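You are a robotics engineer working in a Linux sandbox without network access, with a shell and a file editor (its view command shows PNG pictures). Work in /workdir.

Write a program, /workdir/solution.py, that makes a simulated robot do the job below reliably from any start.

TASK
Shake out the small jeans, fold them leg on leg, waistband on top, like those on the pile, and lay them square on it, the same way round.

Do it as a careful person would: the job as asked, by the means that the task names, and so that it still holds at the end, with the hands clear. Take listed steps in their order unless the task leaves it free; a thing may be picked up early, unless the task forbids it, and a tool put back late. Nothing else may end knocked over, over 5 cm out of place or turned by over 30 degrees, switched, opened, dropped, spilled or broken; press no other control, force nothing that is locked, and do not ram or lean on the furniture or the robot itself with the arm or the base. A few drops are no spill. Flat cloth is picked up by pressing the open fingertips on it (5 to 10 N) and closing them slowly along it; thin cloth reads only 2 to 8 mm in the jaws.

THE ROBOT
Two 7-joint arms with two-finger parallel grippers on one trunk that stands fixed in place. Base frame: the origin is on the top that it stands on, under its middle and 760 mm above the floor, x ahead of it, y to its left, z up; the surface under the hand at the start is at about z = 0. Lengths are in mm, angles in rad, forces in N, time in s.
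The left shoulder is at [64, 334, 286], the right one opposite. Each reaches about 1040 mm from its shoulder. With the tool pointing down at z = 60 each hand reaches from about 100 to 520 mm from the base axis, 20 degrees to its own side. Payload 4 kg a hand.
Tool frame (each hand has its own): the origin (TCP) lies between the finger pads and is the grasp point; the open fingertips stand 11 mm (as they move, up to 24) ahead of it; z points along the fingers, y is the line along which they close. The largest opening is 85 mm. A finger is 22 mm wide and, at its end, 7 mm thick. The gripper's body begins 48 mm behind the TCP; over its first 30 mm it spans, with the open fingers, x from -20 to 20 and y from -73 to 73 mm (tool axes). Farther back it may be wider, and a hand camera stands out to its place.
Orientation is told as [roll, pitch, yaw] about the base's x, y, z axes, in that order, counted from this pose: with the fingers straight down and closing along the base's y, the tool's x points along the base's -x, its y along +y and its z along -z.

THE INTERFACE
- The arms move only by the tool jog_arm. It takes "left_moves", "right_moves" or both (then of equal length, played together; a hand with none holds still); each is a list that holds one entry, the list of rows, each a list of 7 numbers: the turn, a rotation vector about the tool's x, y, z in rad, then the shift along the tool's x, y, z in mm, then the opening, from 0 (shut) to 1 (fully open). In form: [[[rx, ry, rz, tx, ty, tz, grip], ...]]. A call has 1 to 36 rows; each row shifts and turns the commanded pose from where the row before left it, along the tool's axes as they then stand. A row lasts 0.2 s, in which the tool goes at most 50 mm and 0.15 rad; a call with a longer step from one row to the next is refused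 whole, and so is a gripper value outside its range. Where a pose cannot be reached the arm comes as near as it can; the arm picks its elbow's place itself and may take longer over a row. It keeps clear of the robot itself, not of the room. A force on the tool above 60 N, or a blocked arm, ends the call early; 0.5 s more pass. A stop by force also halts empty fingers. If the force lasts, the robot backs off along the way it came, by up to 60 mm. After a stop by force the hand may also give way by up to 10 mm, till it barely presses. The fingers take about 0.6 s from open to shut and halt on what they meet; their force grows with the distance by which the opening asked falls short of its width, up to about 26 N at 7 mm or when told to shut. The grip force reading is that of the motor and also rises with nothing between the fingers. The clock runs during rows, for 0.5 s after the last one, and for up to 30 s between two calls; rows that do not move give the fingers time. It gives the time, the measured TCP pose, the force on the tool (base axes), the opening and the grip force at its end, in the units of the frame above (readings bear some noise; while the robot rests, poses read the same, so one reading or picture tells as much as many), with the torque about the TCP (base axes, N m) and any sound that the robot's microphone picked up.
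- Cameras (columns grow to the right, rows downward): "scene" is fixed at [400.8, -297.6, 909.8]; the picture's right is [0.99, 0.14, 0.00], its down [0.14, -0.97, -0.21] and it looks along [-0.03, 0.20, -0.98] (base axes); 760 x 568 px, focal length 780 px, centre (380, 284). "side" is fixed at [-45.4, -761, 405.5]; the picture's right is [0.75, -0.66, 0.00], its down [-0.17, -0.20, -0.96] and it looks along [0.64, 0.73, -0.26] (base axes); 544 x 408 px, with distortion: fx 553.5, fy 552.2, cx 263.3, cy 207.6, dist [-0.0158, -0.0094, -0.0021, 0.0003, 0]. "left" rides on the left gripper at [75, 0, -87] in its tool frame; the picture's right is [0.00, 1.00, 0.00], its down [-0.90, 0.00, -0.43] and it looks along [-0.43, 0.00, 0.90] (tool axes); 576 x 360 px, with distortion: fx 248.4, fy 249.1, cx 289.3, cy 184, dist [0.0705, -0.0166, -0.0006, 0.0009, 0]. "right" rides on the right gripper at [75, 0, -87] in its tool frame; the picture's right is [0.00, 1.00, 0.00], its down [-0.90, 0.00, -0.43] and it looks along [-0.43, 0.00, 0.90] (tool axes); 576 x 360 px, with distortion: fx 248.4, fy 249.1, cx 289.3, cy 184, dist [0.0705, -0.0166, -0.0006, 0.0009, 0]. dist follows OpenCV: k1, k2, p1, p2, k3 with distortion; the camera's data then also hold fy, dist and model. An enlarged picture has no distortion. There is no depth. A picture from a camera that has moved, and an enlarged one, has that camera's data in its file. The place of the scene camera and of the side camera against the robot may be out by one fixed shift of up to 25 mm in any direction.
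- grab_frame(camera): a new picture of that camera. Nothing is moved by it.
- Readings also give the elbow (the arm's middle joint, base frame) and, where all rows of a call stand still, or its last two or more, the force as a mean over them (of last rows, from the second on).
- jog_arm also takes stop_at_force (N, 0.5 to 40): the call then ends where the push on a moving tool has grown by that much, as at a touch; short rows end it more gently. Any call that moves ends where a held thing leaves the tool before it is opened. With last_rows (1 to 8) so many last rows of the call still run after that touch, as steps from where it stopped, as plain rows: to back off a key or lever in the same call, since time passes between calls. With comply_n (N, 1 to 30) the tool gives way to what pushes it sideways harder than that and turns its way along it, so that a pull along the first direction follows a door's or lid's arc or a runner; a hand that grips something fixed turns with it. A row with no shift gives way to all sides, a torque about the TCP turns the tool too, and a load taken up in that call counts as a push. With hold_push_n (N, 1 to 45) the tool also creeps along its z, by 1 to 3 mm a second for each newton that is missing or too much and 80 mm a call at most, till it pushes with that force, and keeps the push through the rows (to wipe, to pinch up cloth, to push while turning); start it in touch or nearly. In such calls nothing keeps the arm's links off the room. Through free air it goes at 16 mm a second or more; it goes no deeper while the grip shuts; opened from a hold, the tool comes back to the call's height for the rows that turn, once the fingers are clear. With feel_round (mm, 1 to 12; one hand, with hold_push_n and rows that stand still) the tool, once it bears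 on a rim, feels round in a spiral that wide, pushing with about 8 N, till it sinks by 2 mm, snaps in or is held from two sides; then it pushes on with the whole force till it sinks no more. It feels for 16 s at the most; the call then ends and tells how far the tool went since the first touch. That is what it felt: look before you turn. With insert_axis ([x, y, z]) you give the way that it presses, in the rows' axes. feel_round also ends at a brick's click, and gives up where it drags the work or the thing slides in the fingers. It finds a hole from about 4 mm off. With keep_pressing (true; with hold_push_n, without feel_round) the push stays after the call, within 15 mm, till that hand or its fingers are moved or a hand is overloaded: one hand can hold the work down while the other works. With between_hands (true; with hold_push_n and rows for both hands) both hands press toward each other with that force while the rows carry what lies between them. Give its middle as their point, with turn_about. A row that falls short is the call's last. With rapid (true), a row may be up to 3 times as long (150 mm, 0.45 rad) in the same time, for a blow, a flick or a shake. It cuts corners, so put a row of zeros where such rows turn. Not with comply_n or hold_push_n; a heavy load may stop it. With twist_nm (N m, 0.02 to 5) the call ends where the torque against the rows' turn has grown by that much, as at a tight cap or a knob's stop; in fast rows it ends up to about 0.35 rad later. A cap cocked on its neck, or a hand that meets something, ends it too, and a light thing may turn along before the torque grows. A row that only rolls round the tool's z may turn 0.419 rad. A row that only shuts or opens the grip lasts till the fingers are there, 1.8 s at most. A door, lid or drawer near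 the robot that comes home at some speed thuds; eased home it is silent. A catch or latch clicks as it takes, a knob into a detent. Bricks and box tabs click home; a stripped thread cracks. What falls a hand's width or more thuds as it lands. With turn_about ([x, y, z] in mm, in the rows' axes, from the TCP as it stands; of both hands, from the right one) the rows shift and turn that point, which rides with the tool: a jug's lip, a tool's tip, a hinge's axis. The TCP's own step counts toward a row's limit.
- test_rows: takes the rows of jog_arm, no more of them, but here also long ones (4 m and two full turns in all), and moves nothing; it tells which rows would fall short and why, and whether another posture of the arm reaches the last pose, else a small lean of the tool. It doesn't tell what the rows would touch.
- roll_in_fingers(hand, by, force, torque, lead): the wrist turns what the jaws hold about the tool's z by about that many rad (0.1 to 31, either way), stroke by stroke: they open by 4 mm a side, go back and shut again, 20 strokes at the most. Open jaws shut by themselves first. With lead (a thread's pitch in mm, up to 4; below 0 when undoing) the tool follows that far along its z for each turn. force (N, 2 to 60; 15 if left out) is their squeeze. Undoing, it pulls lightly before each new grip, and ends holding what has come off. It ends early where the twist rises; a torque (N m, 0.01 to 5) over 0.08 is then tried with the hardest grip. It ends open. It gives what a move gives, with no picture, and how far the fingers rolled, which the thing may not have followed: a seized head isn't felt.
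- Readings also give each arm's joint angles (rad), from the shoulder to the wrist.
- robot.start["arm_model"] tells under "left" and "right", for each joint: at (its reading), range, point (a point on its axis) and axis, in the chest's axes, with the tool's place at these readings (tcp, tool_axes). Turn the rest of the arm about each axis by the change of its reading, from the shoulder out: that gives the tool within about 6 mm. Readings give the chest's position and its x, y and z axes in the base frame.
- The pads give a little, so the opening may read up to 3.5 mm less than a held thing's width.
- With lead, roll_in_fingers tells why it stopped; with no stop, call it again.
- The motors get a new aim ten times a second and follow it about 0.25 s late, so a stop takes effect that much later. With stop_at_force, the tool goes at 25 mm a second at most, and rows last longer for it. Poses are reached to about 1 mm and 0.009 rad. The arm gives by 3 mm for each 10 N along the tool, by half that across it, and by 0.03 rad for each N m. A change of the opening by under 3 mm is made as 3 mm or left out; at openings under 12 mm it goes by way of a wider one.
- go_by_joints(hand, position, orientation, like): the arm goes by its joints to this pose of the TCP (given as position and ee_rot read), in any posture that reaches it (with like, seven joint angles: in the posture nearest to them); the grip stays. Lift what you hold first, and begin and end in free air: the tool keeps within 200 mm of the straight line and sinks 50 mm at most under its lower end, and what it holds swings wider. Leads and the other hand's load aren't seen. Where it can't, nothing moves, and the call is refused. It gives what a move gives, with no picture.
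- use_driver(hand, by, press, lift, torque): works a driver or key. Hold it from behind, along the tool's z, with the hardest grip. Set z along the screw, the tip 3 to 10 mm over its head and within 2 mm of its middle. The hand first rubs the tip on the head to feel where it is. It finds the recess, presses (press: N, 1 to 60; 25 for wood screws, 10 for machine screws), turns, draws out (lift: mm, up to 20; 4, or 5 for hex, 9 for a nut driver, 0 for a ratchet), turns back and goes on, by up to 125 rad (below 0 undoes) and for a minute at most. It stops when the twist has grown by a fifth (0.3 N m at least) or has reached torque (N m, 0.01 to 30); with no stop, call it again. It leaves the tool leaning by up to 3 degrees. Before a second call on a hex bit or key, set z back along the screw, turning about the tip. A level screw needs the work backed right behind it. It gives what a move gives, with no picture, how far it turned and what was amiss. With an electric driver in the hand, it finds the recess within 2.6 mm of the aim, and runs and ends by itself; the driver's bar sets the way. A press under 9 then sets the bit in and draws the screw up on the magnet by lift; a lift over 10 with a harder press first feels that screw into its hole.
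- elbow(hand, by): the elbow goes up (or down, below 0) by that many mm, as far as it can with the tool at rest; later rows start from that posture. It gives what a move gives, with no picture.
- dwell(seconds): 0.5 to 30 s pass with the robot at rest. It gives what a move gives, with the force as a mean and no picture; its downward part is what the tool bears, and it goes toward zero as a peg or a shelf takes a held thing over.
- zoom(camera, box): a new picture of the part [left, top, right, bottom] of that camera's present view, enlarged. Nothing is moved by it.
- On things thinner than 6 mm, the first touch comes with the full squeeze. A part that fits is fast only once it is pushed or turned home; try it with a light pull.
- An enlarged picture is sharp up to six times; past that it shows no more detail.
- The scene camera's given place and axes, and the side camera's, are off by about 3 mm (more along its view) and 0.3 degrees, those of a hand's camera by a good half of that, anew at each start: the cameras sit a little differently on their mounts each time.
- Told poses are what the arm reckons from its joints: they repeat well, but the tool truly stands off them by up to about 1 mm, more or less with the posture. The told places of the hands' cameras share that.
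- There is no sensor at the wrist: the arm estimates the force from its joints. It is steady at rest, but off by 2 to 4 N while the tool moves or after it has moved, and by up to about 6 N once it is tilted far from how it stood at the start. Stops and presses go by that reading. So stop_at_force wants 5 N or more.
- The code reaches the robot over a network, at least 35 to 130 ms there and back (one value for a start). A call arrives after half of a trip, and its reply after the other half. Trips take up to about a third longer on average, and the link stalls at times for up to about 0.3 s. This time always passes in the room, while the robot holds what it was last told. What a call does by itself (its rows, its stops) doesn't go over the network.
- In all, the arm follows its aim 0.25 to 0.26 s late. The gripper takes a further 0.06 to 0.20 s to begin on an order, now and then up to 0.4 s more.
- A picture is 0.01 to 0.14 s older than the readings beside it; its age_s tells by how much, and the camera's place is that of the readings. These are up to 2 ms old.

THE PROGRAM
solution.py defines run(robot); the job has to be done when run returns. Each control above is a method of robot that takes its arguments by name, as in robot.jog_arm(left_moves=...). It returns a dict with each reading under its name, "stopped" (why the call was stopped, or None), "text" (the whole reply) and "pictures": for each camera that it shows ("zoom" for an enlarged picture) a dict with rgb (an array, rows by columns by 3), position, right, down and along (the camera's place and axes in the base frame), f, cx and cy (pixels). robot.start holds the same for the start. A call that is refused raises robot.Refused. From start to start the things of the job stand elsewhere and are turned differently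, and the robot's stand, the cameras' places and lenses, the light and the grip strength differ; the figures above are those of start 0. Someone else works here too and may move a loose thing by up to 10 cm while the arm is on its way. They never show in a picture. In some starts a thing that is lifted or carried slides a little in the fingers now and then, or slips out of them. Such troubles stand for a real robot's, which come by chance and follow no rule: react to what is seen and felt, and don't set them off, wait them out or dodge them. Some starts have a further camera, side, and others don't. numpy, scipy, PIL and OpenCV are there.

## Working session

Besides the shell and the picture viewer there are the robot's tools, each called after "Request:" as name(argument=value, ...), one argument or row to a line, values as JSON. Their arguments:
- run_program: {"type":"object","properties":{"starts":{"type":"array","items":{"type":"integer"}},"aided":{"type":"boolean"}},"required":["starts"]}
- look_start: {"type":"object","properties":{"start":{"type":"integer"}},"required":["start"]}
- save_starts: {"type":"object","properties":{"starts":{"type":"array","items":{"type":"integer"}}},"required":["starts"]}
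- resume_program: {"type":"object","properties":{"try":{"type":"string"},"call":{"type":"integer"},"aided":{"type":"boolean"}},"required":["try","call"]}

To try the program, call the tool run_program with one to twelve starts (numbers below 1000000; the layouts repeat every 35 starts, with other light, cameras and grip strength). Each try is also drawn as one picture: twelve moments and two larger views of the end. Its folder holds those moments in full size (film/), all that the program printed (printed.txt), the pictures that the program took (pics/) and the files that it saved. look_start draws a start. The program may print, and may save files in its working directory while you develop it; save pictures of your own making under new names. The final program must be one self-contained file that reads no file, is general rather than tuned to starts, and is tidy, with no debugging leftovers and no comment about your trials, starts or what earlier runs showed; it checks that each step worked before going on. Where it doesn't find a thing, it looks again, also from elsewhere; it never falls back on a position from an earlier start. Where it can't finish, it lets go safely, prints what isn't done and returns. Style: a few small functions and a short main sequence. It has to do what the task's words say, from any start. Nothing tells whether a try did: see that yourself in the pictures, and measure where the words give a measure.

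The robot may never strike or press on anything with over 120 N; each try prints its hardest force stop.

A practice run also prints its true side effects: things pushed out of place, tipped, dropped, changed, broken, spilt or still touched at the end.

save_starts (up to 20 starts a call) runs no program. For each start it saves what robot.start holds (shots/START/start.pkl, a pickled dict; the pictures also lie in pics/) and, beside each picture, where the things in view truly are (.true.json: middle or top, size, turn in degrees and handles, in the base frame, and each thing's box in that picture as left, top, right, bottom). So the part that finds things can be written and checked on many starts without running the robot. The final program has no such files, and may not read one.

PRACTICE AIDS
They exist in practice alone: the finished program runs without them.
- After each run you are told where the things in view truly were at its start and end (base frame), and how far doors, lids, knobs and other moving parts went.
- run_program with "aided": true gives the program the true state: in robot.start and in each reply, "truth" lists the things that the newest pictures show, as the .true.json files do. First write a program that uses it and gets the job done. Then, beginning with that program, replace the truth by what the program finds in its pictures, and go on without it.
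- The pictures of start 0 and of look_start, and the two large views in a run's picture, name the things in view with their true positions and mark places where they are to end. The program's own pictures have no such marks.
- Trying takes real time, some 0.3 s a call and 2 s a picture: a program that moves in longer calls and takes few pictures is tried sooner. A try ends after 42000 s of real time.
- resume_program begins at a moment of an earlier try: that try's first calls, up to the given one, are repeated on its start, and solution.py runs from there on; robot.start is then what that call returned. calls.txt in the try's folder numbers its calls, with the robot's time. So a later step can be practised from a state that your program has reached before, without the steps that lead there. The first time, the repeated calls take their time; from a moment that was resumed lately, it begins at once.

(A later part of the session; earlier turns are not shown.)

```bash
cd /workdir; ls; wc -l src/*; cat src/c_task.py
```

```text
pics
runs
shots
solution.py
src
start0
tools
var
viz
  340 src/a_arms.py
  171 src/b_vision.py
  482 src/c_task.py
   91 src/d_dev.py
    5 src/e_vary.py
 1089 total
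# ---------------------------------------------------------------- handling cloth

PUSH = 7
LEFT_REACH = -468  # the least y at which the left hand can lay cloth down
WORKING_TIME = 900  # no new attempt is begun after that many seconds
SHAKE = [(0, -135, 0), (0, 0, 0)] * 8
PILE_SIDES = {'right': -Y, 'far': X, 'left': Y, 'near': -X}  # in the pile's own axes
HIP, TAIL = 85, (50, 35, False)


def touch(arms, spots, gap, wishes=None, z=4, slope=0):
    """Presses open fingertips on the cloth. spots: hand -> (place, line of closing)."""
    poses = pinch_poses(spots, z, wishes or {}, slope)
    arms.move(480, True, **{h: [p._replace(at=raised(p.at, z + 100), gap=gap)] for h, p in poses.items()})
    arms.move(240, True, **{h: [Pose(raised(p.at, z + 2 + 11 * np.sin(norm(p.lean))))] for h, p in poses.items()})
    arms.rest(4, spots, hold_push_n=PUSH)


def pinch(arms, edges, gap, inset, one_sided=False, wishes=None, z=4):
    """Pinches cloth by its edges (hand -> point, way into the cloth). One-sided, the inner finger keeps its place."""
    touch(arms, {h: (at + inset * way, way) for h, (at, way) in edges.items()}, gap, wishes, z)
    gaps = np.r_[np.linspace(gap, 0, int(np.ceil(gap / 7)) + 1)[1:], 0, 0]
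    shifts = one_sided * (gap - np.maximum(gaps, 6)) / 2
    arms.play({h: [arms.pose(h)._replace(at=arms.pose(h).at + shift * raised(way), gap=g) for g, shift in zip(gaps, shifts)]
               for h, (_, way) in edges.items()}, hold_push_n=PUSH)


def lift_clear(arms, hands):
    arms.move(300, **{h: [arms.shifted(h, 50 * UP), arms.shifted(h, 110 * UP)._replace(gap=FULL)] for h in hands})


def release(arms, hands):
    arms.play({h: [arms.pose(h)._replace(gap=50)] for h in hands})
    lift_clear(arms, hands)


def stroke_out(arms, ways, gap, length):
    """Lets go of edges that curl up into the jaws: the finger behind stays put, then strokes them out along the ways."""
    arms.play({h: [arms.pose(h)._replace(gap=14)] for h in ways})
    keys = {}
    for hand, way in ways.items():
        line = arms.turn(hand).apply((0, 1, 0))
        aside = raised((gap / 2 - 7) * abs(line[:2] @ way) * way, (gap / 2 + 7) * abs(line[2]))
        keys[hand] = [arms.shifted(hand, aside)._replace(gap=gap), arms.shifted(hand, aside + raised(length * way))]
    arms.move(70, **keys)
    lift_clear(arms, ways)


def beyond(pile, points):
    """How far points lie outside the pile."""
    return (np.abs((points - pile.centre) @ pile_axes(pile).T) - pile.half).max(-1)


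def clear_inset(pile, edges, gap, inset):
    """An inset, no less than the one given, at which the open fingers miss the pile."""
    insets = np.arange(inset, inset + 60, 3)
    clear = np.all([beyond(pile, at + insets[:, None] * way) > gap / 2 + 35 for at, way in edges.values()], 0)
    check(clear.any(), 'the jeans lie against the pile')
    return insets[clear][0]


def take(arms, pile, find, gap, inset, one_sided=False, z=4):
    """Pinches the edges that find() gives and lifts them a little; after a miss, looks again and pinches deeper."""
    for deeper in (0, 8, 16):
        edges = find(arms, pile)
        pinch(arms, edges, gap, clear_inset(pile, edges, gap, inset + deeper), one_sided, z=z)
        if all(map(arms.holds, edges)):
            try:
                return arms.move(240, **{h: [arms.shifted(h, 40 * UP)] for h in edges})
            except Trouble as trouble:
                print('Pinching again:', trouble)
        release(arms, edges)
    raise Trouble('the fingers do not catch the cloth')


def park(arms):
    for hand in HANDS:
        with suppress(arms.robot.Refused):
            arms.swing(hand, look_pose(hand, np.array([450, 330 * SIDE[hand]])))


def put_down(arms, pile):
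    """Trails whatever hangs from the hands along the free part of the table, lets go and takes the hands away."""
    hanging = [h for h in HANDS if arms.holds(h) and arms.pose(h).at[2] > 100]
    start, end = pile.centre[1] - 230, max(pile.centre[1] - 720, -430)
    keys = {h: [look_pose(h, np.array([450, (start + end) / 2 + 520 * SIDE[h]]))] for h in HANDS}
    for hand in hanging:
        x = lane(pile) + (105 * SIDE[hand] if len(hanging) == 2 else 30)
        height = max(arms.pose(hand).at[2], 300)
        keys[hand] = [Pose((x, start, height), None, UPRIGHT), Pose((x, start - 130, height * .8)), Pose((x, end, 50))]
    with suppress(Trouble, arms.robot.Refused):
        if hanging:
            arms.move(260, **keys)
    with suppress(Trouble, arms.robot.Refused):
        arms.play({h: [arms.pose(h)._replace(gap=FULL)] * 2 for h in HANDS})
        low = {h: [arms.shifted(h, 130 * UP)] for h in HANDS if arms.pose(h).at[2] < 200}
        if low:
            arms.move(240, **low)
    park(arms)


# ---------------------------------------------------------------- looking

def above(pile):
    """The spot from which the left hand sees the pile best."""
    return np.maximum(pile.centre + 50 * X, (340, -np.inf))


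def find_pile(arms, spots):
    """Looks for the pile from the given spots in turn, then closely from above it."""
    for spot in spots:
        picture, = arms.look(left=np.array(spot))
        pile = pile_in(picture)
        if pile:
            picture, = arms.look(360, left=above(pile))
            pile = pile_in(picture)
        if pile:
            turned = stitching(picture, pile, 1) > 2 * max(stitching(picture, pile, -1), .04)
            return pile._replace(along=-pile.along) if turned else pile
    raise Trouble('the pile is not in sight')


def follow_pile(arms, pile):
    """The pile as it stands now."""
    seen = pile_in(arms.look(360, left=above(pile))[0]) or pile
    return seen._replace(along=seen.along * np.sign(seen.along @ pile.along))


def lane(pile):
    """The x of the line beside the pile along which the jeans are laid out."""
    return min(pile.centre[0] + 125, 400)


def scan(arms, pile, z=6, x=None):
    """The jeans as both hands see them along the lane, or along another x."""
    x, y = (x or lane(pile)) + 35, pile.centre[1]
    return jeans_in(arms.look(left=np.array([x, y - 250]), right=np.array([x, y - 740])), pile, z)


def find_loose_end(arms, pile):
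    tip, way = loose_end(scan(arms, pile, 15, max(scan(arms, pile)[:, 0].mean(), 350)))
    arms.look(left=np.array([450, max(tip[1], 0) + 330]))
    return {'right': (tip + 25 * way, left_of(unit(outward('right', tip))))}


def find_tail(arms, pile, spot):
    end, way = leg_end(jeans_in(arms.look(left=spot), pile), Y)
    check(end[1] > arms.pose('right').at[1] + 120, 'no leg trails on the table')
    return {'left': (end, -way)}


def find_waist(arms, pile):
    points = scan(arms, pile)
    normal, near, far = waist_edge(points, Y)
    check(220 < distance(near, far) < 278 and straight(points, near, far), 'the waistband does not lie open')
    inward = 38 * toward(near, far)
    return {'right': (near + inward, -normal), 'left': (far - inward, -normal)}


def find_hems(arms, pile):
    points = scan(arms, pile)
    depth = points[:, 1].max() - points[:, 1]
    band = points[(depth > 150) & (depth < 230), 0]
    check(len(band) and np.ptp(band) > 170, 'the legs do not lie side by side')
    side = np.sign(points[:, 0] - (band.min() + band.max()) / 2)
    ends = {h: leg_end(points[(side == SIDE[h]) & (depth < 300)], Y) for h in HANDS}
    check(abs(ends['left'][0] - ends['right'][0])[1] < 120, 'the legs do not lie side by side')
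    return {h: (end, -way) for h, (end, way) in ends.items()}


def lies_flat(points):
    """Whether a patch has the length and, all along, the width of jeans that lie open, waist toward the pile."""
    normal, near, far = waist_edge(points, Y)
    depth = ((near + far) / 2 - points) @ normal
    least = {30: 243, 100: 278, 160: 284, 380: 267, 460: 244, 540: 228, 620: 178}
    widths = np.array([(np.abs(depth - station - .5) < 10).sum() * CELL ** 2 / 20 for station in least])
    log('   flat', depth.max(), distance(near, far), widths, np.degrees(heading(normal)))
    return (672 < depth.max() < 745 and 244 < distance(near, far) < 280 and straight(points, near, far)
            and all(widths > list(least.values())))


def find_fold(arms, pile):
    """For each hand, a point on the outer seam of the far leg and its match on the near leg."""
    points = scan(arms, pile)
    check(lies_flat(points), 'the jeans do not lie flat')
    normal, near, far = waist_edge(points, Y)
    middle, across = (near + far) / 2, left_of(-normal)
    goal, start = middle - HIP * normal + spans(points, middle, -normal, [HIP]).T * across
    near_hem, far_hem = (points[np.argmax(points @ (side * across - normal))] for side in (-1, 1))
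    hem = far_hem + 25 * toward(far_hem, start)
    return {'left': (start, goal), 'right': (hem, goal + distance(start, hem) * toward(goal, near_hem))}


def find_strip(arms, pile):
    """The middles of the waistband and of the hems, once the jeans are folded leg on leg."""
    points = scan(arms, pile, 10)
    waist, hem = (leg_end(points, way)[0] for way in (Y, -Y))
    check(665 < distance(waist, hem) < 760, 'the legs do not lie on each other')
    edges = spans(points, waist, toward(waist, hem), np.arange(20, 660, 20))
    log('   strip', np.ptp(edges), distance(waist, hem), edges[::3].T)
    check(np.ptp(edges) < 212, 'the legs do not lie on each other')
    return waist, hem


def overhang(arms, pile, side):
    """Looks down one side of the pile: the point where cloth sticks out most, by how much, and the picture."""
    way = side @ pile_axes(pile)
    spot = pile.centre + (side * pile.half + (60 * abs(side[1]), 0)) @ pile_axes(pile)
    picture, = arms.look(400, left=np.maximum(spot, (220, -np.inf)))
    found = patches([picture], PILE_TOP + 25)
    check(found, 'the pile is not in sight')
    points = min(found, key=lambda patch: distance(patch.mean(0), pile.centre))
    out = (points - pile.centre) @ way - abs(side @ pile.half)
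    log('   overhang', side, out.max())
    return points[out > out.max() - 6].mean(0), out.max(), picture


# ---------------------------------------------------------------- the steps

def shake(arms):
    """Jerks both hands to and fro."""
    rest = {h: arms.pose(h) for h in HANDS}
    rows = [rest]
    for offset in SHAKE:
        row = {h: pose._replace(at=pose.at + offset) for h, pose in rest.items()}
        for hand, other in (HANDS[::-1], HANDS) * any(offset):
            row[hand] = eased(hand, row[hand], posture(other, *row[other][:3])[0])
        for hand, last in rows[-1].items():
            step = row[hand].lean - last.lean
            row[hand] = row[hand]._replace(lean=last.lean + step * min(1, .42 / norm(step)[0]))
        rows.append(row)
    arms.play({h: [row[h] for row in rows[1:]] for h in HANDS}, rapid=True)


def shake_and_lay(arms, pile, half, length, start):
    """Shakes the jeans, which hang that long, with the hands side by side; lays them along the lane from y = start on.

    A dip onto the table stops their swinging. High up, the hands tip about the edge that they hold.
    """
    def along_lane(hand, y, z, tip):
        yaw = np.pi * np.round(arms.pose(hand).yaw / np.pi)
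        at = np.array([lane(pile) + half * SIDE[hand], y, z])
        if hand == 'right':
            return Pose(at, yaw, 1.1 * tip * Y - .35 * (1 - tip) * (z > 100) * X)
        return Pose(at, yaw + .45 * tip, 1.6 * tip * unit(.45 - np.pi / 2))

    def through(speed, *places):
        arms.move(speed, **{h: [along_lane(h, *place) for place in places] for h in HANDS})

    check(all(map(arms.holds, HANDS)), 'the jeans slipped from a hand')
    beside, end = pile.centre[1] - 105, max(start - length - 15, LEFT_REACH)
    top = length + PILE_TOP * (start > beside)
    arms.move(350, **{h: [arms.shifted(h, 100 * UP * (arms.pose(h).at[2] < 200)), along_lane(h, beside, length + 95, 1),
                          along_lane(h, max(start, beside), length + 95, 1)] for h in HANDS})
    shake(arms)
    through(220, (start, top - 90, 1))
    arms.rest(3)
    through(120, (start, top + 25, 1))
    extra(arms, 'swing', 'left')
    bend, last = np.array([start - 165, top - 75, .6]), np.array([end + 60, max(length - start + end + 70, 60), 0])
    for path in ([(start - 70, top - 5, .87), bend, (bend + last) / 2 * (1, 1, .5)], [last, (end, 12, 0)]):
        through(220, *path)
        arms.raise_elbow('right')


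def open_waist(arms, pile):
    """Trails the jeans from one end, takes the leg that hung lowest as well, and lays them out by these two."""
    take(arms, pile, find_loose_end, 60, 0, z=8)
    y = min(-420, pile.centre[1] - 560)
    spot = np.array([480, y + 300])
    for height in (1065, 765):
        top = np.array([410, y + 480, height])
        way = outward('right', top)
        arms.move(400, right=[arms.shifted('right', 160 * UP * (height > 1000)), Pose(top, way, 1.9 * unit(way))],
                  left=[Pose(), look_pose('left', np.array([450, 400]))])
        arms.rest(3, ['right'])
        arms.move(200, right=[Pose(top - (0, 130, 50)), Pose(top - (0, 480, 210), 0., 1.42 * unit(-.7))],
                  left=[Pose(), look_pose('left', spot)])
        with suppress(Trouble):
            take(arms, pile, partial(find_tail, spot=spot), *TAIL)
        if arms.holds('left') or not arms.holds('right'):
            break
    arms.move(350, right=[Pose((540, y + 190, 770), 0., 1.3 * X)], left=[arms.shifted('left', raised(60 * Y, 170))])
    shake_and_lay(arms, pile, 130, 640 + 15 * TAIL[2], pile.centre[1] - 160)
    release(arms, HANDS)


def lay_by_hems(arms, pile):
    """Lays the jeans out with the waistband beside the pile. One hand draws them on where two cannot reach."""
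    take(arms, pile, find_hems, 44, 9, one_sided=True)
    short = max(LEFT_REACH + 830 - pile.centre[1], 0)
    shake_and_lay(arms, pile, 75 if short > 30 else 105, 690, pile.centre[1] - 125 + short)
    stroke_out(arms, {h: -Y for h in HANDS}, 40, 30)
    if short > 30:
        arms.look(left=np.array([lane(pile) + 35, pile.centre[1] - 150]))
        touch(arms, {'right': (np.array([lane(pile), LEFT_REACH + 18]), X)}, FULL)
        now = arms.pose('right')
        steps = np.linspace(0, short, int(short / 20) + 2)[1:]
        arms.play({'right': [now._replace(at=now.at - (0, y, 0)) for y in steps]}, hold_push_n=10)
        lift_clear(arms, ['right'])


def shake_out(arms, pile):
    """Shakes the jeans by the waistband, which untwists the legs, then by the hems, until they lie flat."""
    for _ in range(3):
        take(arms, pile, find_waist, 50, 23)
        shake_and_lay(arms, pile, distance(*(arms.pose(h).at for h in HANDS)) / 2 - 2, 660, pile.centre[1] - 135)
        release(arms, HANDS)
        lay_by_hems(arms, pile)
        if lies_flat(scan(arms, pile)):
            return
        print('Shaking again: the jeans do not lie flat')
        cap(arms)
    raise Trouble('the jeans do not come to lie flat')


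def fold_legs(arms, pile):
    """Turns the far leg over onto the near one."""
    ends = {}

    def edges(*_):
        ends.update(find_fold(arms, pile))
        return {h: (start, toward(start, goal)) for h, (start, goal) in ends.items()}

    take(arms, pile, edges, 44, 9, one_sided=True)
    keys = {}
    for hand, (edge, goal) in ends.items():
        way, start = toward(edge, goal), arms.pose(hand).at[:2]
        end = goal - ((start - edge) @ way - {'left': 12, 'right': 4}[hand]) * way
        reach = distance(start, goal) / 2
        keys[hand] = [Pose(raised(start + .7 * reach * way, .8 * reach - 10)),
                      Pose(raised(end - .7 * reach * way, .8 * reach + 5), None, UPRIGHT), Pose(raised(end, 18))]
    arms.move(160, **keys)
    stroke_out(arms, {h: toward(*ends[h]) for h in HANDS}, 40, 28)


def lift_strip(arms, pile):
    """Takes the folded jeans by both ends, through all layers.

    Tells their length, the way from hems to waistband, how far from its end each hand holds them, and how it pinched.
    """
    lean = -np.clip((distance(pile.centre, SHOULDER['right'][:2]) - 580) / 330, 0, .7) * X
    for hem_inset in (32, 55, 72):
        waist, hem = find_strip(arms, pile)
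        way = toward(hem, waist)
        inset = {'left': clear_inset(pile, {'left': (waist, -way)}, 80, 52), 'right': hem_inset}
        pinch(arms, {'left': (waist - inset['left'] * way, -way), 'right': (hem + hem_inset * way, way)}, 80, 0, True,
              {'right': lean}, 8)
        pinched = {h: arms.pose(h) for h in HANDS}
        if all(map(arms.holds, HANDS)):
            arms.move(240, **{h: [arms.shifted(h, raised(-SIDE[h] * 150 * way, 200))] for h in HANDS})
            if not left_behind(arms.picture('right'), hem, way) and arms.now['left_grip_width'] > 5.8:
                return distance(waist, hem), way, {h: inset[h] + 40 for h in HANDS}, pinched
            arms.move(200, **{h: [pose._replace(at=pose.at + 15 * UP)] for h, pose in pinched.items()})
        print('Pinching again: the fingers have not caught all layers')
        stroke_out(arms, {h: SIDE[h] * way for h in HANDS}, 45, 60)
    raise Trouble('the fingers do not catch both legs')


def on_pile(pile, x, y, z):
    return raised(pile.centre + (x, y) @ pile_axes(pile), PILE_TOP + z)


def stack(arms, pile, length, way, held, pinched):
    """Lowers the middle of the strip onto the pile, then folds the hems in and the waistband over them."""
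    def hanging(hand, reach, drop=0):
        """Where a hand holds its half of the strip over the pile, reach away from the strip's middle."""
        return on_pile(pile, 12 + SIDE[hand] * reach, -2 - sway[hand], height[hand] - drop)

    slack = {'left': 359 - held['left'], 'right': length - 369 - held['right']}
    reach = {h: 48 * np.arcsinh(slack[h] / 48) for h in HANDS}
    height = {h: np.hypot(slack[h], 48) - 48 for h in HANDS}
    turn = wrap(heading(pile.along) - heading(way))
    lean = {h: norm(pinched[h].lean) * unit(heading(pinched[h].lean) + turn) for h in HANDS}
    middle, sway = sum(arms.pose(h).at[:2] for h in HANDS) / 2, dict.fromkeys(HANDS, 0)
    arms.move(240, **{h: [Pose(raised(middle + SIDE[h] * reach[h] * way, height[h] + 115)),
                          Pose(raised((middle + pile.centre) / 2 + SIDE[h] * reach[h] * unit(heading(way) + turn / 2),
                                      height[h] + 115), pinched[h].yaw + turn / 2),
                          Pose(hanging(h, reach[h], -37), pinched[h].yaw + turn, lean[h])] for h in HANDS})
    sway = {h: 40 * (arms.pose(h).lean - lean[h]) @ left_of(pile.along) for h in HANDS}
    arms.play({h: [arms.pose(h)._replace(at=hanging(h, reach[h], -37))] * 5 for h in HANDS})
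    extra(arms, 'U', 'left')
    arms.move(120, left=[Pose(hanging('left', reach['left'])), Pose(hanging('left', 185, 75))],
              right=[Pose(hanging('right', reach['right'])), Pose(hanging('right', reach['right'], 65))])
    arms.move(140, right=[Pose(on_pile(pile, length - 631 - held['right'], -2, 26))])
    stroke_out(arms, {'right': pile.along}, 40, 80)
    arms.move(400, right=[look_pose('right', pile.centre + 60 * X - 290 * Y)])
    extra(arms, 'hems', 'right')
    arms.move(140, left=[Pose(on_pile(pile, 100, -7, height['left'] - 50)), Pose(on_pile(pile, held['left'] - 128, -10, 38))])
    extra(arms, 'held', 'right')
    stroke_out(arms, {'left': -pile.along}, 60, 78)


def iron(arms, pile, x):
    """Pins the top layer down at x with one finger, while the other strokes it toward the waistband."""
    touch(arms, {'left': (on_pile(pile, x, -5, 0)[:2], -pile.along)}, 8, z=PILE_TOP + 18, slope=.17)
    pinned, line = arms.pose('left'), arms.turn('left').apply((0, 1, 0))
    line *= np.sign(line[2])
    arms.play({'left': [pinned._replace(at=pinned.at + (gap - 8) / 2 * line, gap=gap) for gap in np.linspace(15, FULL, 8)]})
    lift_clear(arms, ['left'])


def nudge(arms, pile, side, tip, out, to=0):
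    """Pushes cloth that sticks out at tip back over one side of the pile, with the flanks of the open fingers."""
    way = side @ pile_axes(pile)
    aside = np.clip((tip - pile.centre) @ left_of(way), *np.array([-1, 1]) * (abs(side[::-1] @ pile.half) - 58))
    edge = pile.centre + (abs(side @ pile.half) + 11) * way + aside * left_of(way)
    pose = pinch_poses({'left': (edge + (out + 16) * way, left_of(way))}, PILE_TOP, {'left': -.1 * way})['left']
    check(norm(pose.lean) < .45, 'the hand does not reach that side of the pile')
    arms.move(480, True, left=[pose._replace(at=raised(pose.at, PILE_TOP + 110), gap=FULL)])
    arms.move(240, True, left=[Pose(raised(pose.at, PILE_TOP + 8))])
    arms.move(50, True, left=[Pose(raised(edge + to * way, PILE_TOP + 8))])
    extra(arms, 'nudged', 'right', 'side')
    arms.move(240, left=[arms.shifted('left', raised(25 * way)), arms.shifted('left', raised(25 * way, 110))])


def tidy(arms, pile):
    """Strokes the waistband flat and pushes in what sticks out, until the jeans lie smooth and square."""
    iron(arms, pile, 10)
    for _ in range(3):
        seen = {name: overhang(arms, pile, side) for name, side in PILE_SIDES.items()}
        worst = max(seen, key=lambda name: seen[name][1])
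        tip, out, _ = seen[worst]
        check(out < 50, 'the jeans hang over the pile')
        if out > 14:
            nudge(arms, pile, PILE_SIDES[worst], tip, out)
        elif rumpled(seen['right'][2], pile) > .5:
            iron(arms, pile, -20)
        else:
            return
    raise Trouble('the jeans do not lie smooth and square')


def loosen(arms, pile):
    """Lifts the jeans by their top layer, off the pile if they lie there, and trails them out so that they fall open."""
    for gap in (35, 50, 70):
        try:
            points = scan(arms, pile)
            check(len(points) * CELL ** 2 > 30000, 'the jeans lie on the pile')
            end, way = leg_end(points, Y)
            spot, z = end - clear_inset(pile, {'left': (end, -way)}, gap, 40) * way + 25 * left_of(way), 8
            arms.look(right=np.array([450, min(spot[1] - 450, -330)]))
        except Trouble:
            spot, way, z = on_pile(pile, gap - 85, 0, 0)[:2], pile.along, PILE_TOP + 22
        with suppress(Trouble):
            pinch(arms, {'left': (spot, way)}, gap, 0, z=z)
            check(arms.holds('left'), 'the fingers do not catch the cloth')
            arms.move(300, left=[arms.shifted('left', 150 * UP), Pose((430, pile.centre[1] - 150, 850), 0.)],
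                      right=[look_pose('right', np.array([450, pile.centre[1] - 740]))])
            return put_down(arms, pile)
        put_down(arms, pile)


def fold_and_stack(arms, pile):
    open_waist(arms, pile)
    shake_out(arms, pile)
    fold_legs(arms, pile)
    pile = follow_pile(arms, pile)
    stack(arms, pile, *lift_strip(arms, pile))
    tidy(arms, pile)


def run(robot):
    arms = Arms(robot)
    try:
        park(arms)
        pile = find_pile(arms, [(450, 330), (500, 80), (450, 550)])
        check(abs(pile.along[1]) < .5, 'both hands cannot reach a free stretch of table beside the pile')
    except (Trouble, robot.Refused) as trouble:
        return print('Not done, the jeans are not folded:', trouble)
    for attempt in range(8):
        try:
            if attempt:
                loosen(arms, pile)
            fold_and_stack(arms, pile)
            return print('Done: the jeans lie folded on the pile.')
        except (Trouble, robot.Refused) as trouble:
            print('This attempt failed:', trouble)
            put_down(arms, pile)
        if arms.now['time_s'] > WORKING_TIME:
            break
    print('Not done: the jeans do not lie neatly folded on the pile.')
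```

```bash
cd /workdir; cat src/a_arms.py; cat src/d_dev.py; cat src/e_vary.py; cat tools/build.sh
```

```text
"""Shakes out a pair of jeans, folds them leg on leg and stacks them on the pile."""
import re
from collections import namedtuple
from contextlib import suppress
from functools import partial

import cv2
import numpy as np
from scipy.optimize import minimize
from scipy.spatial.transform import Rotation

HANDS = ('left', 'right')
SIDE = {'left': 1, 'right': -1}
SHOULDER = {h: np.array([60., 330 * SIDE[h], 286]) for h in HANDS}
UPPER_ARM, FOREARM, TOOL = 421., 314., 330.
ELBOW_ROOM = {'left': 185, 'right': 70}  # how far an elbow may swing out behind its shoulder
POSTS = np.array([[0, 0, 45, 2000], [60, 330, 52, 330], [60, -330, 52, 330]])  # x, y, radius, height
RADII = np.array([25, 38, 38, 48, 30, 50, 48, 45, 45, 50, 50])  # balls along an arm, from the fingers on
DOWN = np.diag([-1., 1, -1])
UP = np.array([0, 0, 1.])
X, Y = np.eye(2)
UPRIGHT = np.zeros(2)
FULL = 85.
LEANS = np.array([(x, y) for x in np.arange(-10, 11) for y in np.arange(-10, 11) if np.hypot(x, y) < 10.5]) * .2

# A pose of a hand. at: the point between the fingertips; yaw: heading of its camera side; lean: level
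# vector toward which the fingers are tipped, by its length in rad; gap: opening. None is "as before".
Pose = namedtuple('Pose', 'at yaw lean gap', defaults=(None,) * 4)


class Trouble(Exception):
    """A step did not work."""


def check(condition, trouble):
    if not condition:
        raise Trouble(trouble)


# ---------------------------------------------------------------- geometry

def unit(angle):
    return np.stack([np.cos(angle), np.sin(angle)], -1)


def heading(v):
    return np.arctan2(v[..., 1], v[..., 0])


def wrap(angle):
    return (angle + np.pi) % (2 * np.pi) - np.pi


def norm(v):
    return np.linalg.norm(v, axis=-1, keepdims=True) + 1e-9


def distance(a, b):
    return np.linalg.norm(a - b, axis=-1)


def toward(a, b):
    return (b - a) / norm(b - a)


def dot(a, b):
    return (a * b).sum(-1, keepdims=True)


def left_of(v):
    return np.stack([-v[..., 1], v[..., 0]], -1)


def raised(xy, z=0.):
    xy = np.asarray(xy, float)
    return np.concatenate([xy, np.broadcast_to(z, xy[..., :1].shape)], -1)


def tool_axes(yaw, lean):
    """The tool's x and z axes."""
    tilt = norm(lean)
    way, ahead = raised(lean / tilt), raised(unit(yaw))
    x = ahead + dot(ahead, way) * ((np.cos(tilt) - 1) * way + np.sin(tilt) * UP)
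    return x, np.sin(tilt) * way - np.cos(tilt) * UP


def rotation(yaw, lean):
    x, z = tool_axes(yaw, lean)
    return Rotation.from_matrix(np.stack([x, np.cross(z, x), z], -1))


def outward(hand, at):
    return heading(at[..., :2] - SHOULDER[hand][:2])


# ---------------------------------------------------------------- arm model

def tip_reach(gap):
    """How far the fingertips stand ahead of the TCP."""
    return 11 + 57 * (np.sqrt(1 - (gap / 114 - .1045) ** 2) - .7675)


def tcp(pose):
    return pose.at - tip_reach(pose.gap) * tool_axes(pose.yaw, pose.lean)[1]


def posture(hand, at, yaw, lean):
    """Balls that stand for the arm, and the summed squares of how far (mm) it is past its limits."""
    x, z = tool_axes(yaw, lean)
    y = np.cross(z, x)
    wrist = at - TOOL * z
    far = norm(wrist - SHOULDER[hand])
    way = (wrist - SHOULDER[hand]) / far
    side = np.cross(UP, way)
    off_axis = norm(side) * far
    side = side / norm(side)
    along = np.clip((far ** 2 + UPPER_ARM ** 2 - FOREARM ** 2) / (2 * far), -UPPER_ARM, UPPER_ARM)
    elbow = SHOULDER[hand] + along * way + np.sqrt(UPPER_ARM ** 2 - along ** 2) * np.cross(way, side)
    fore = (wrist - elbow) / norm(wrist - elbow)
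    hinge = np.cross(fore, z)
    bend = np.arctan2(norm(hinge), dot(fore, z))
    roll = np.arctan2(norm(np.cross(side, hinge)), dot(side, hinge))
    spin = np.arctan2(norm(np.cross(y, hinge)), -dot(y, hinge))
    balls = np.stack([at - 30 * z, at - 85 * z + 35 * y, at - 85 * z - 35 * y, at - 170 * z, at - 108 * z + 75 * x,
                      at - 230 * z + 20 * x, wrist, wrist - 105 * fore, wrist - 210 * fore, elbow,
                      (elbow + SHOULDER[hand]) / 2], -2)
    aside = distance(balls[..., :8, None, :2], POSTS[:, :2])
    above = np.maximum(balls[..., :8, None, 2] - POSTS[:, 3], 0)
    into_posts = RADII[:8, None] + POSTS[:, 2] + 28 - np.hypot(aside, above)
    behind = dot(elbow - SHOULDER[hand], np.cross(UP, side))
    excess = np.concatenate([
        far - 700, 275 - far, 130 - off_axis, -wrist[..., :1], behind - ELBOW_ROOM[hand], 300 * (bend - 1.85),
        300 * (.4 - bend), 300 * (roll - 2.1), 300 * (spin - 2.5), RADII[1:] + 8 - balls[..., 1:, 2],
        into_posts.max(-1)], -1)
    return balls, (np.maximum(excess, 0) ** 2).sum(-1)


def crowding(one, other):
    """The same measure for two arms that come too near each other."""
    gaps = distance(one[..., :, None, :], other[..., None, :, :]) - RADII[:, None] - RADII
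    return (np.maximum(25 - gaps, 0) ** 2).sum((-1, -2))


def cheapest_chain(costs, first):
    """One of LEANS for each row of costs, so that costs and changes of lean are least in all."""
    change = 1500 * ((LEANS[:, None] - LEANS) ** 2).sum(-1)
    totals = [1500 * ((LEANS - first) ** 2).sum(-1) + costs[0]]
    for cost in costs[1:]:
        totals.append((totals[-1] + change).min(1) + cost)
    chain = [totals[-1].argmin()]
    for total in totals[-2::-1]:
        chain.append((total + change[chain[-1]]).argmin())
    return LEANS[chain[::-1]]


def settle_leans(at, yaw, wish, first, exact):
    """Leans along both hands' paths: smooth, near those wished, reachable and clear of each other."""
    probes = np.concatenate([np.zeros((1, 4)), 1e-5 * np.eye(4)]).reshape(5, 2, 1, 2)
    weight = np.full(wish.shape, 120.)
    weight[exact, -1] = 2e4

    def strain(lean):
        arms = [posture(h, at[i], yaw[i], lean[..., i, :, :]) for i, h in enumerate(HANDS)]
        return arms[0][1] + arms[1][1] + crowding(arms[0][0], arms[1][0])

    def cost(flat):
        lean = flat.reshape(wish.shape)
        bad = strain(lean + probes)
        steps = np.diff(lean, axis=1, prepend=first[:, None])
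        slope = (bad[1:] - bad[0]).reshape(2, 2, -1).transpose(0, 2, 1) / 1e-5
        slope += 2 * weight * (lean - wish) - 2 * 1500 * np.diff(steps, axis=1, append=0)
        return bad[0].sum() + (weight * (lean - wish) ** 2).sum() + 1500 * (steps ** 2).sum(), slope.ravel()

    def refined(guess):
        fit = minimize(cost, guess.ravel(), jac=True, method='L-BFGS-B', options={'maxiter': 70, 'ftol': 1e-5})
        lean = fit.x.reshape(wish.shape)
        lean[exact, -1] = wish[exact, -1]
        return lean, np.sqrt(strain(lean).max())

    best = refined(wish + (first - wish[:, 0])[:, None] * np.linspace(1, 0, wish.shape[1] + 1)[1:, None])
    if best[1] < 12:
        return best
    guess = best[0].copy()
    for i in (0, 1, 0):
        other = posture(HANDS[1 - i], at[1 - i], yaw[1 - i], guess[1 - i])[0]
        balls, bad = posture(HANDS[i], at[i][:, None], yaw[i][:, None] + 0 * LEANS[:, 0], LEANS)
        off = (weight[i][:, None] * (LEANS - wish[i][:, None]) ** 2).sum(-1)
        guess[i] = cheapest_chain(bad + crowding(balls, other[:, None]) + off, first[i])
    return min(best, refined(guess), key=lambda found: found[1])


def pinch_poses(spots, z, wishes, slope=0):
    """Easiest poses at height z. spots: hand -> (place, line of closing), a line that rises by slope."""
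    tilt, side = (grid.reshape(-1, 1) for grid in np.meshgrid(np.radians(np.arange(-48., 61, 3)), (1, -1)))
    poses, balls, cost = {}, [], 0
    for hand, (xy, across) in spots.items():
        ahead = side * left_of(across)
        twist, lean = wrap(heading(ahead) - outward(hand, xy)), tilt * ahead + slope * across
        yaw = outward(hand, xy) + twist
        arm, bad = posture(hand, np.array([[raised(xy, z)], [raised(xy, z + 100)]]), yaw, lean)
        cost = np.add.outer(cost, bad.sum(0) + 60 * distance(lean, wishes.get(hand, UPRIGHT)) ** 2 + 20 * twist ** 2)
        poses[hand] = [Pose(xy, *pair) for pair in zip(yaw, lean)]
        balls.append(arm[0])
    if len(spots) == 2:
        cost = cost + 2 * crowding(balls[0][:, None], balls[1])
    return {hand: poses[hand][n] for hand, n in zip(spots, np.unravel_index(cost.argmin(), cost.shape))}


def eased(hand, pose, other=np.inf):
    """The pose with the least change of lean that brings it within easy reach and clear of the other arm's balls."""
    leans = pose.lean + LEANS / 2
    balls, cost = posture(hand, pose.at, np.full(len(leans), pose.yaw), leans)
    cost += 400 * distance(leans, pose.lean) ** 2 + crowding(balls, other + 0 * balls[0])
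    return pose._replace(lean=leans[cost.argmin()])


def look_pose(hand, xy, z=450):
    """A pose whose camera looks down on xy."""
    return eased(hand, Pose(raised(xy - 56 * X, z), 0., .18 * X, FULL))


# ---------------------------------------------------------------- motion

class Arms:
    """Moves the hands and keeps the latest readings."""

    def __init__(self, robot):
        self.robot, self.now = robot, robot.start
        self.gap = {h: FULL for h in HANDS}

    def turn(self, hand):
        return Rotation.from_matrix(Rotation.from_euler('xyz', self.now[hand + '_ee_rot']).as_matrix() @ DOWN)

    def pose(self, hand):
        x, _, z = self.turn(hand).as_matrix().T
        at = self.now[hand + '_position'] + tip_reach(self.gap[hand]) * z
        lean = z[:2] / norm(z[:2]) * np.arccos(np.clip(-z[2], -1, 1))
        yaw = heading(Rotation.from_rotvec(raised(left_of(lean))).apply(x))
        return Pose(at, outward(hand, at) + wrap(yaw - outward(hand, at)), lean, self.gap[hand])

    def shifted(self, hand, by):
        return Pose(self.pose(hand).at + by)

    def holds(self, hand):
        return self.gap[hand] == 0 and self.now[hand + '_grip_width'] > 1

    def picture(self, hand):
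        return self.robot.grab_frame(camera=hand)['pictures'][hand]

    def rows(self, hand, path):
        at, turn, rows = self.now[hand + '_position'], self.turn(hand), []
        for pose in path:
            then = rotation(pose.yaw, pose.lean)
            rows.append([*(turn.inv() * then).as_rotvec().tolist(), *turn.inv().apply(tcp(pose) - at).tolist(),
                         float(pose.gap / FULL)])
            at, turn = tcp(pose), then
        return [rows]

    def play(self, paths, **options):
        """Runs paths (hand: list of poses, one a row). Goes on where only a fold has slipped from a grip."""
        holding = [h for h in HANDS if self.holds(h)]
        for _ in range(8):
            self.now = self.robot.jog_arm(**{h + '_moves': self.rows(h, paths[h][:36]) for h in paths}, **options)
            stop = self.now['stopped']
            slip = re.search(r'row (\d+).*left the tool', stop or '')
            done = max(int(slip[1]) - 2, 0) if slip else 36
            self.gap.update({h: paths[h][:max(done, 1)][-1].gap for h in paths})
            check(slip or not stop, stop)
            check(all(self.holds(h) or self.gap[h] for h in holding), 'the jeans slipped from a hand')
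            if not slip and 'hold_push_n' not in options:
                short = max(distance(self.pose(h).at, paths[h][:36][-1].at) for h in paths)
                check(short < 35, 'a hand did not get to its place')
            paths = {h: path[done:] for h, path in paths.items()}
            if not any(paths.values()):
                return
        raise Trouble('the jeans keep slipping')

    def rest(self, rows, hands=HANDS, **options):
        self.play({h: [self.pose(h)] * rows for h in hands}, **options)

    def plan(self, exact, keys):
        """Close-set poses of both hands through their key poses, as rows of seven numbers."""
        lines = [[np.hstack(self.pose(h))] for h in HANDS]
        for n in range(max(map(len, keys.values()))):
            for hand, line in zip(HANDS, lines):
                key = (keys.get(hand, [])[n:] or [Pose()])[0]
                line.append(np.hstack([old if new is None else new for old, new in zip(np.split(line[-1], [3, 4, 6]), key)]))
        lines = np.array(lines)
        steps = np.diff(lines, axis=1)
        counts = np.ceil(np.maximum(norm(steps[..., :3]) / 60, norm(steps[..., 3:6]) / .25).max(0)[:, 0]).astype(int)
        fine = np.concatenate([lines[:, n, None] + steps[:, n, None] * np.arange(1, c + 1)[:, None] / c
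                               for n, c in enumerate(counts)], 1)
        exact = np.array([exact or h not in keys for h in HANDS])
        fine[..., 4:6], self.strain = settle_leans(fine[..., :3], fine[..., 3], fine[..., 4:6], lines[:, 0, 4:6], exact)
        check(self.strain < 50, 'there is no clear way for the arms')
        return np.concatenate([lines[:, :1], fine], 1)

    def move(self, speed=220, exact=False, **keys):
        """Moves the hands through their key poses at up to speed mm/s; exact keeps the last lean as given."""
        fine = self.plan(exact, keys)
        steps = np.diff(fine, axis=1)
        turns = np.array([(r[:-1].inv() * r[1:]).magnitude() for r in (rotation(f[:, 3], f[:, 4:6]) for f in fine)])
        shifts = norm(steps[..., :3])[..., 0] + 24 * turns
        rows = np.max([shifts / (speed / 5), turns / max(.13, speed / 1750), np.abs(steps[..., 6]) / 25], (0, 1))
        clock = np.r_[0, np.cumsum(rows + 1e-6)]
        ticks = np.linspace(0, clock[-1], int(np.ceil(clock[-1])) + 1)[1:]
        paths = {}
        for hand, line in zip(HANDS, fine):
            if hand in keys or np.abs(line - line[0]).max() > .06:
                table = np.stack([np.interp(ticks, clock, column) for column in line.T], 1)
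                paths[hand] = [Pose(r[:3], r[3], r[4:6], r[6]) for r in table]
        self.play(paths, rapid=True)

    def raise_elbow(self, hand):
        """Brings an elbow that has drifted sideways back to the top, where the arm model has it."""
        top, elbow = posture(hand, *self.pose(hand)[:3])[0][9], self.now[hand + '_elbow']
        if distance(top, elbow) > 80:
            with suppress(self.robot.Refused):
                self.now = self.robot.elbow(hand=hand, by=float(max(top[2] - elbow[2], 0) + 20))

    def swing(self, hand, pose):
        """Goes to a pose by the joints, into the posture that the arm model expects."""
        pose = pose._replace(gap=self.gap[hand])
        way = outward(hand, posture(hand, *pose[:3])[0][6])
        euler = Rotation.from_matrix(rotation(pose.yaw, pose.lean).as_matrix() @ DOWN).as_euler('xyz')
        like = SIDE[hand] * np.array([-way, 0, 0, 0, 0, 0, way - pose.yaw]) + [0, 0, 0, 1.6, 0, 1.2, 0]
        self.now = self.robot.go_by_joints(hand=hand, position=tcp(pose).tolist(), orientation=euler.tolist(),
                                           like=like.tolist())

    def look(self, z=450, **spots):
        """Pictures taken from above the given spots."""
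        for hand, xy in spots.items():
            pose = look_pose(hand, xy, z)
            try:
                if distance(self.pose(hand).at, pose.at) > 10:
                    self.swing(hand, pose)
            except self.robot.Refused:
                self.move(400, True, **{h: [look_pose(h, spots[h], z)] for h in spots})
        return [self.picture(h) for h in spots]



# ---------------------------------------------------------------- development shim
import sys, os, time, traceback
LOG = None
def log(*a):
    s = ' '.join(str(np.round(x, 1).tolist() if isinstance(x, (np.ndarray, float)) else x) for x in a).replace(', ', ',')
    if LOG: LOG(s)
    else: open('log.txt', 'a').write(s + '\n')
_print = print
def print(*a):
    _print(*a); log('>>>', *a)
def variant(name):
    for i in range(1000):
        try: os.mkdir(f'/workdir/var/{name}_{i}'); return i
        except FileExistsError: pass
class TimeUp(BaseException): pass
SKIP = {'play', '<listcomp>', '<dictcomp>', '<genexpr>', '<lambda>', 'call', 'run', 'real_run', 'fold_and_stack', 'wrapped', 'picture', 'look', 'edges', '<module>', 'extra', 'take'}
def where():
    f, names = sys._getframe(1), []
    while f:
        if f.f_globals is globals() and f.f_code.co_name not in SKIP: names.append(f.f_code.co_name)
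        f = f.f_back
    return '.'.join(names[::-1])
class Spy:
    def __init__(s, robot):
        s.r = robot; s.start = robot.start; s.Refused = robot.Refused; s.n = 0; s.t0 = time.time(); s.arms = None
    def __getattr__(s, name):
        def call(tag=None, **kw):
            try: r = getattr(s.r, name)(**kw)
            except s.Refused as e: log('REFUSED', name, where(), str(e)[:200]); raise
            s.n += 1
            if name in ('grab_frame', 'zoom'):
                log(f"#{s.n} pic {kw['camera'] if name != 'zoom' else 'zoom'} {tag or where()}")
                for t in r.get('truth') or []:
                    if 'blue' in t['name'] and t != getattr(s, 'last', None):
                        s.last = t; log('    T', str({k: v for k, v in t.items() if k not in ('name', 'box')}).replace('.0,', ',').replace('.0]', ']'))
                return r
            a = s.arms; old, a.now = a.now, r
            log(f"#{s.n} [{r['time_s']:.1f}/{time.time()-s.t0:.0f}] {where()} s{getattr(a,'strain',0):.0f}", *[f"{h[0]}:{np.round(a.pose(h).at).astype(int).tolist()} w{r[h+'_grip_width']} F{np.round(r[h+'_wrist_force']).astype(int).tolist()} L{np.round(np.degrees(a.pose(h).lean)).astype(int).tolist()} Y{np.degrees(a.pose(h).yaw):.0f} E{np.round(r[h+'_elbow']).astype(int).tolist()} q{np.round(r[h+'_joint angles'],1).tolist()}" for h in HANDS], (r['stopped'] or '')[:90], *[f'!!{k}:{v}' for k, v in r.items() if 'reach' in k or 'sound' in k or 'hear' in k])
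            a.now, a.strain = old, 0
            return r
        return call
def extra(arms, tag, *cams):
    for c in cams:
        if c in arms.robot.start['pictures']: arms.robot.grab_frame(tag=tag, camera=c)
def watch(name, before=(), after=(), show=False):
    f = globals()[name]
    def wrapped(*a, **k):
        if before: extra(a[0], 'pre ' + where() + '.' + name, *before)
        out = f(*a, **k)
        if show: log('   =', name, re.sub(r'array|np.float64|\s+', '', re.sub(r'(\.\d\d)\d+', r'\1', repr(out))))
        if after: extra(a[0], 'post ' + where() + '.' + name, *after)
        return out
    globals()[name] = wrapped
for n in 'pile_in loose_end find_tail find_waist find_hems find_fold find_strip left_behind rumpled'.split(): watch(n, show=True)
watch('stroke_out', before=('scene', 'side'))
watch('put_down', before=('scene', 'side'))
_init = Arms.__init__
def init(self, robot): _init(self, robot); robot.arms = self
Arms.__init__ = init
_attempt = fold_and_stack
def cap(arms, more=3200):
    if time.time() - arms.robot.t0 > REAL_CAP + more: raise TimeUp
def fold_and_stack(arms, pile):
    cap(arms, 0)
    return _attempt(arms, pile)
_tidy = tidy
def tidy(arms, pile):
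    overhang(arms, pile, PILE_SIDES['right'])
    try: _tidy(arms, pile); print('TIDY OK')
    except Trouble as t: print('TIDY', t)
    extra(arms, 'final', 'scene', 'side', 'right')
    side = PILE_SIDES[NUDGE]; tip, out, _ = overhang(arms, pile, side)
    try:
        if out < 40: nudge(arms, pile, side, pile.centre + (40, 0) @ pile_axes(pile), out, -25)
    except Trouble as t: print('NUDGE', t)
    for side in PILE_SIDES.values(): overhang(arms, pile, side)
    if time.time() - arms.robot.t0 < 9500:
        _loosen(arms, pile); scan(arms, pile); log('pile now', follow_pile(arms, pile))
    raise TimeUp
_loosen = loosen
def loosen(arms, pile):
    cap(arms, 5400)
    _loosen(arms, pile)
real_run = run
def run(robot):
    v = variant(BATCH) % 12; log('variant', v, vary(v))
    try: real_run(Spy(robot))
    except TimeUp: print('time up')
    except Exception: print(traceback.format_exc()[-900:])

BATCH, REAL_CAP = 'b16', 3900
def vary(v):
    d = dict(TAIL=((50, 35, False), (44, 12, True))[v % 2], HIP=(85, 125)[v // 2 % 2], NUDGE=('right', 'far', 'left')[v % 3])
    globals().update(d); return d
#!/bin/bash
cd /workdir/src
if [ "$1" = final ]; then cat a_arms.py b_vision.py c_task.py > ../solution.py; else cat a_arms.py b_vision.py c_task.py d_dev.py e_vary.py > ../solution.py; fi
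wc -l ../solution.py
```

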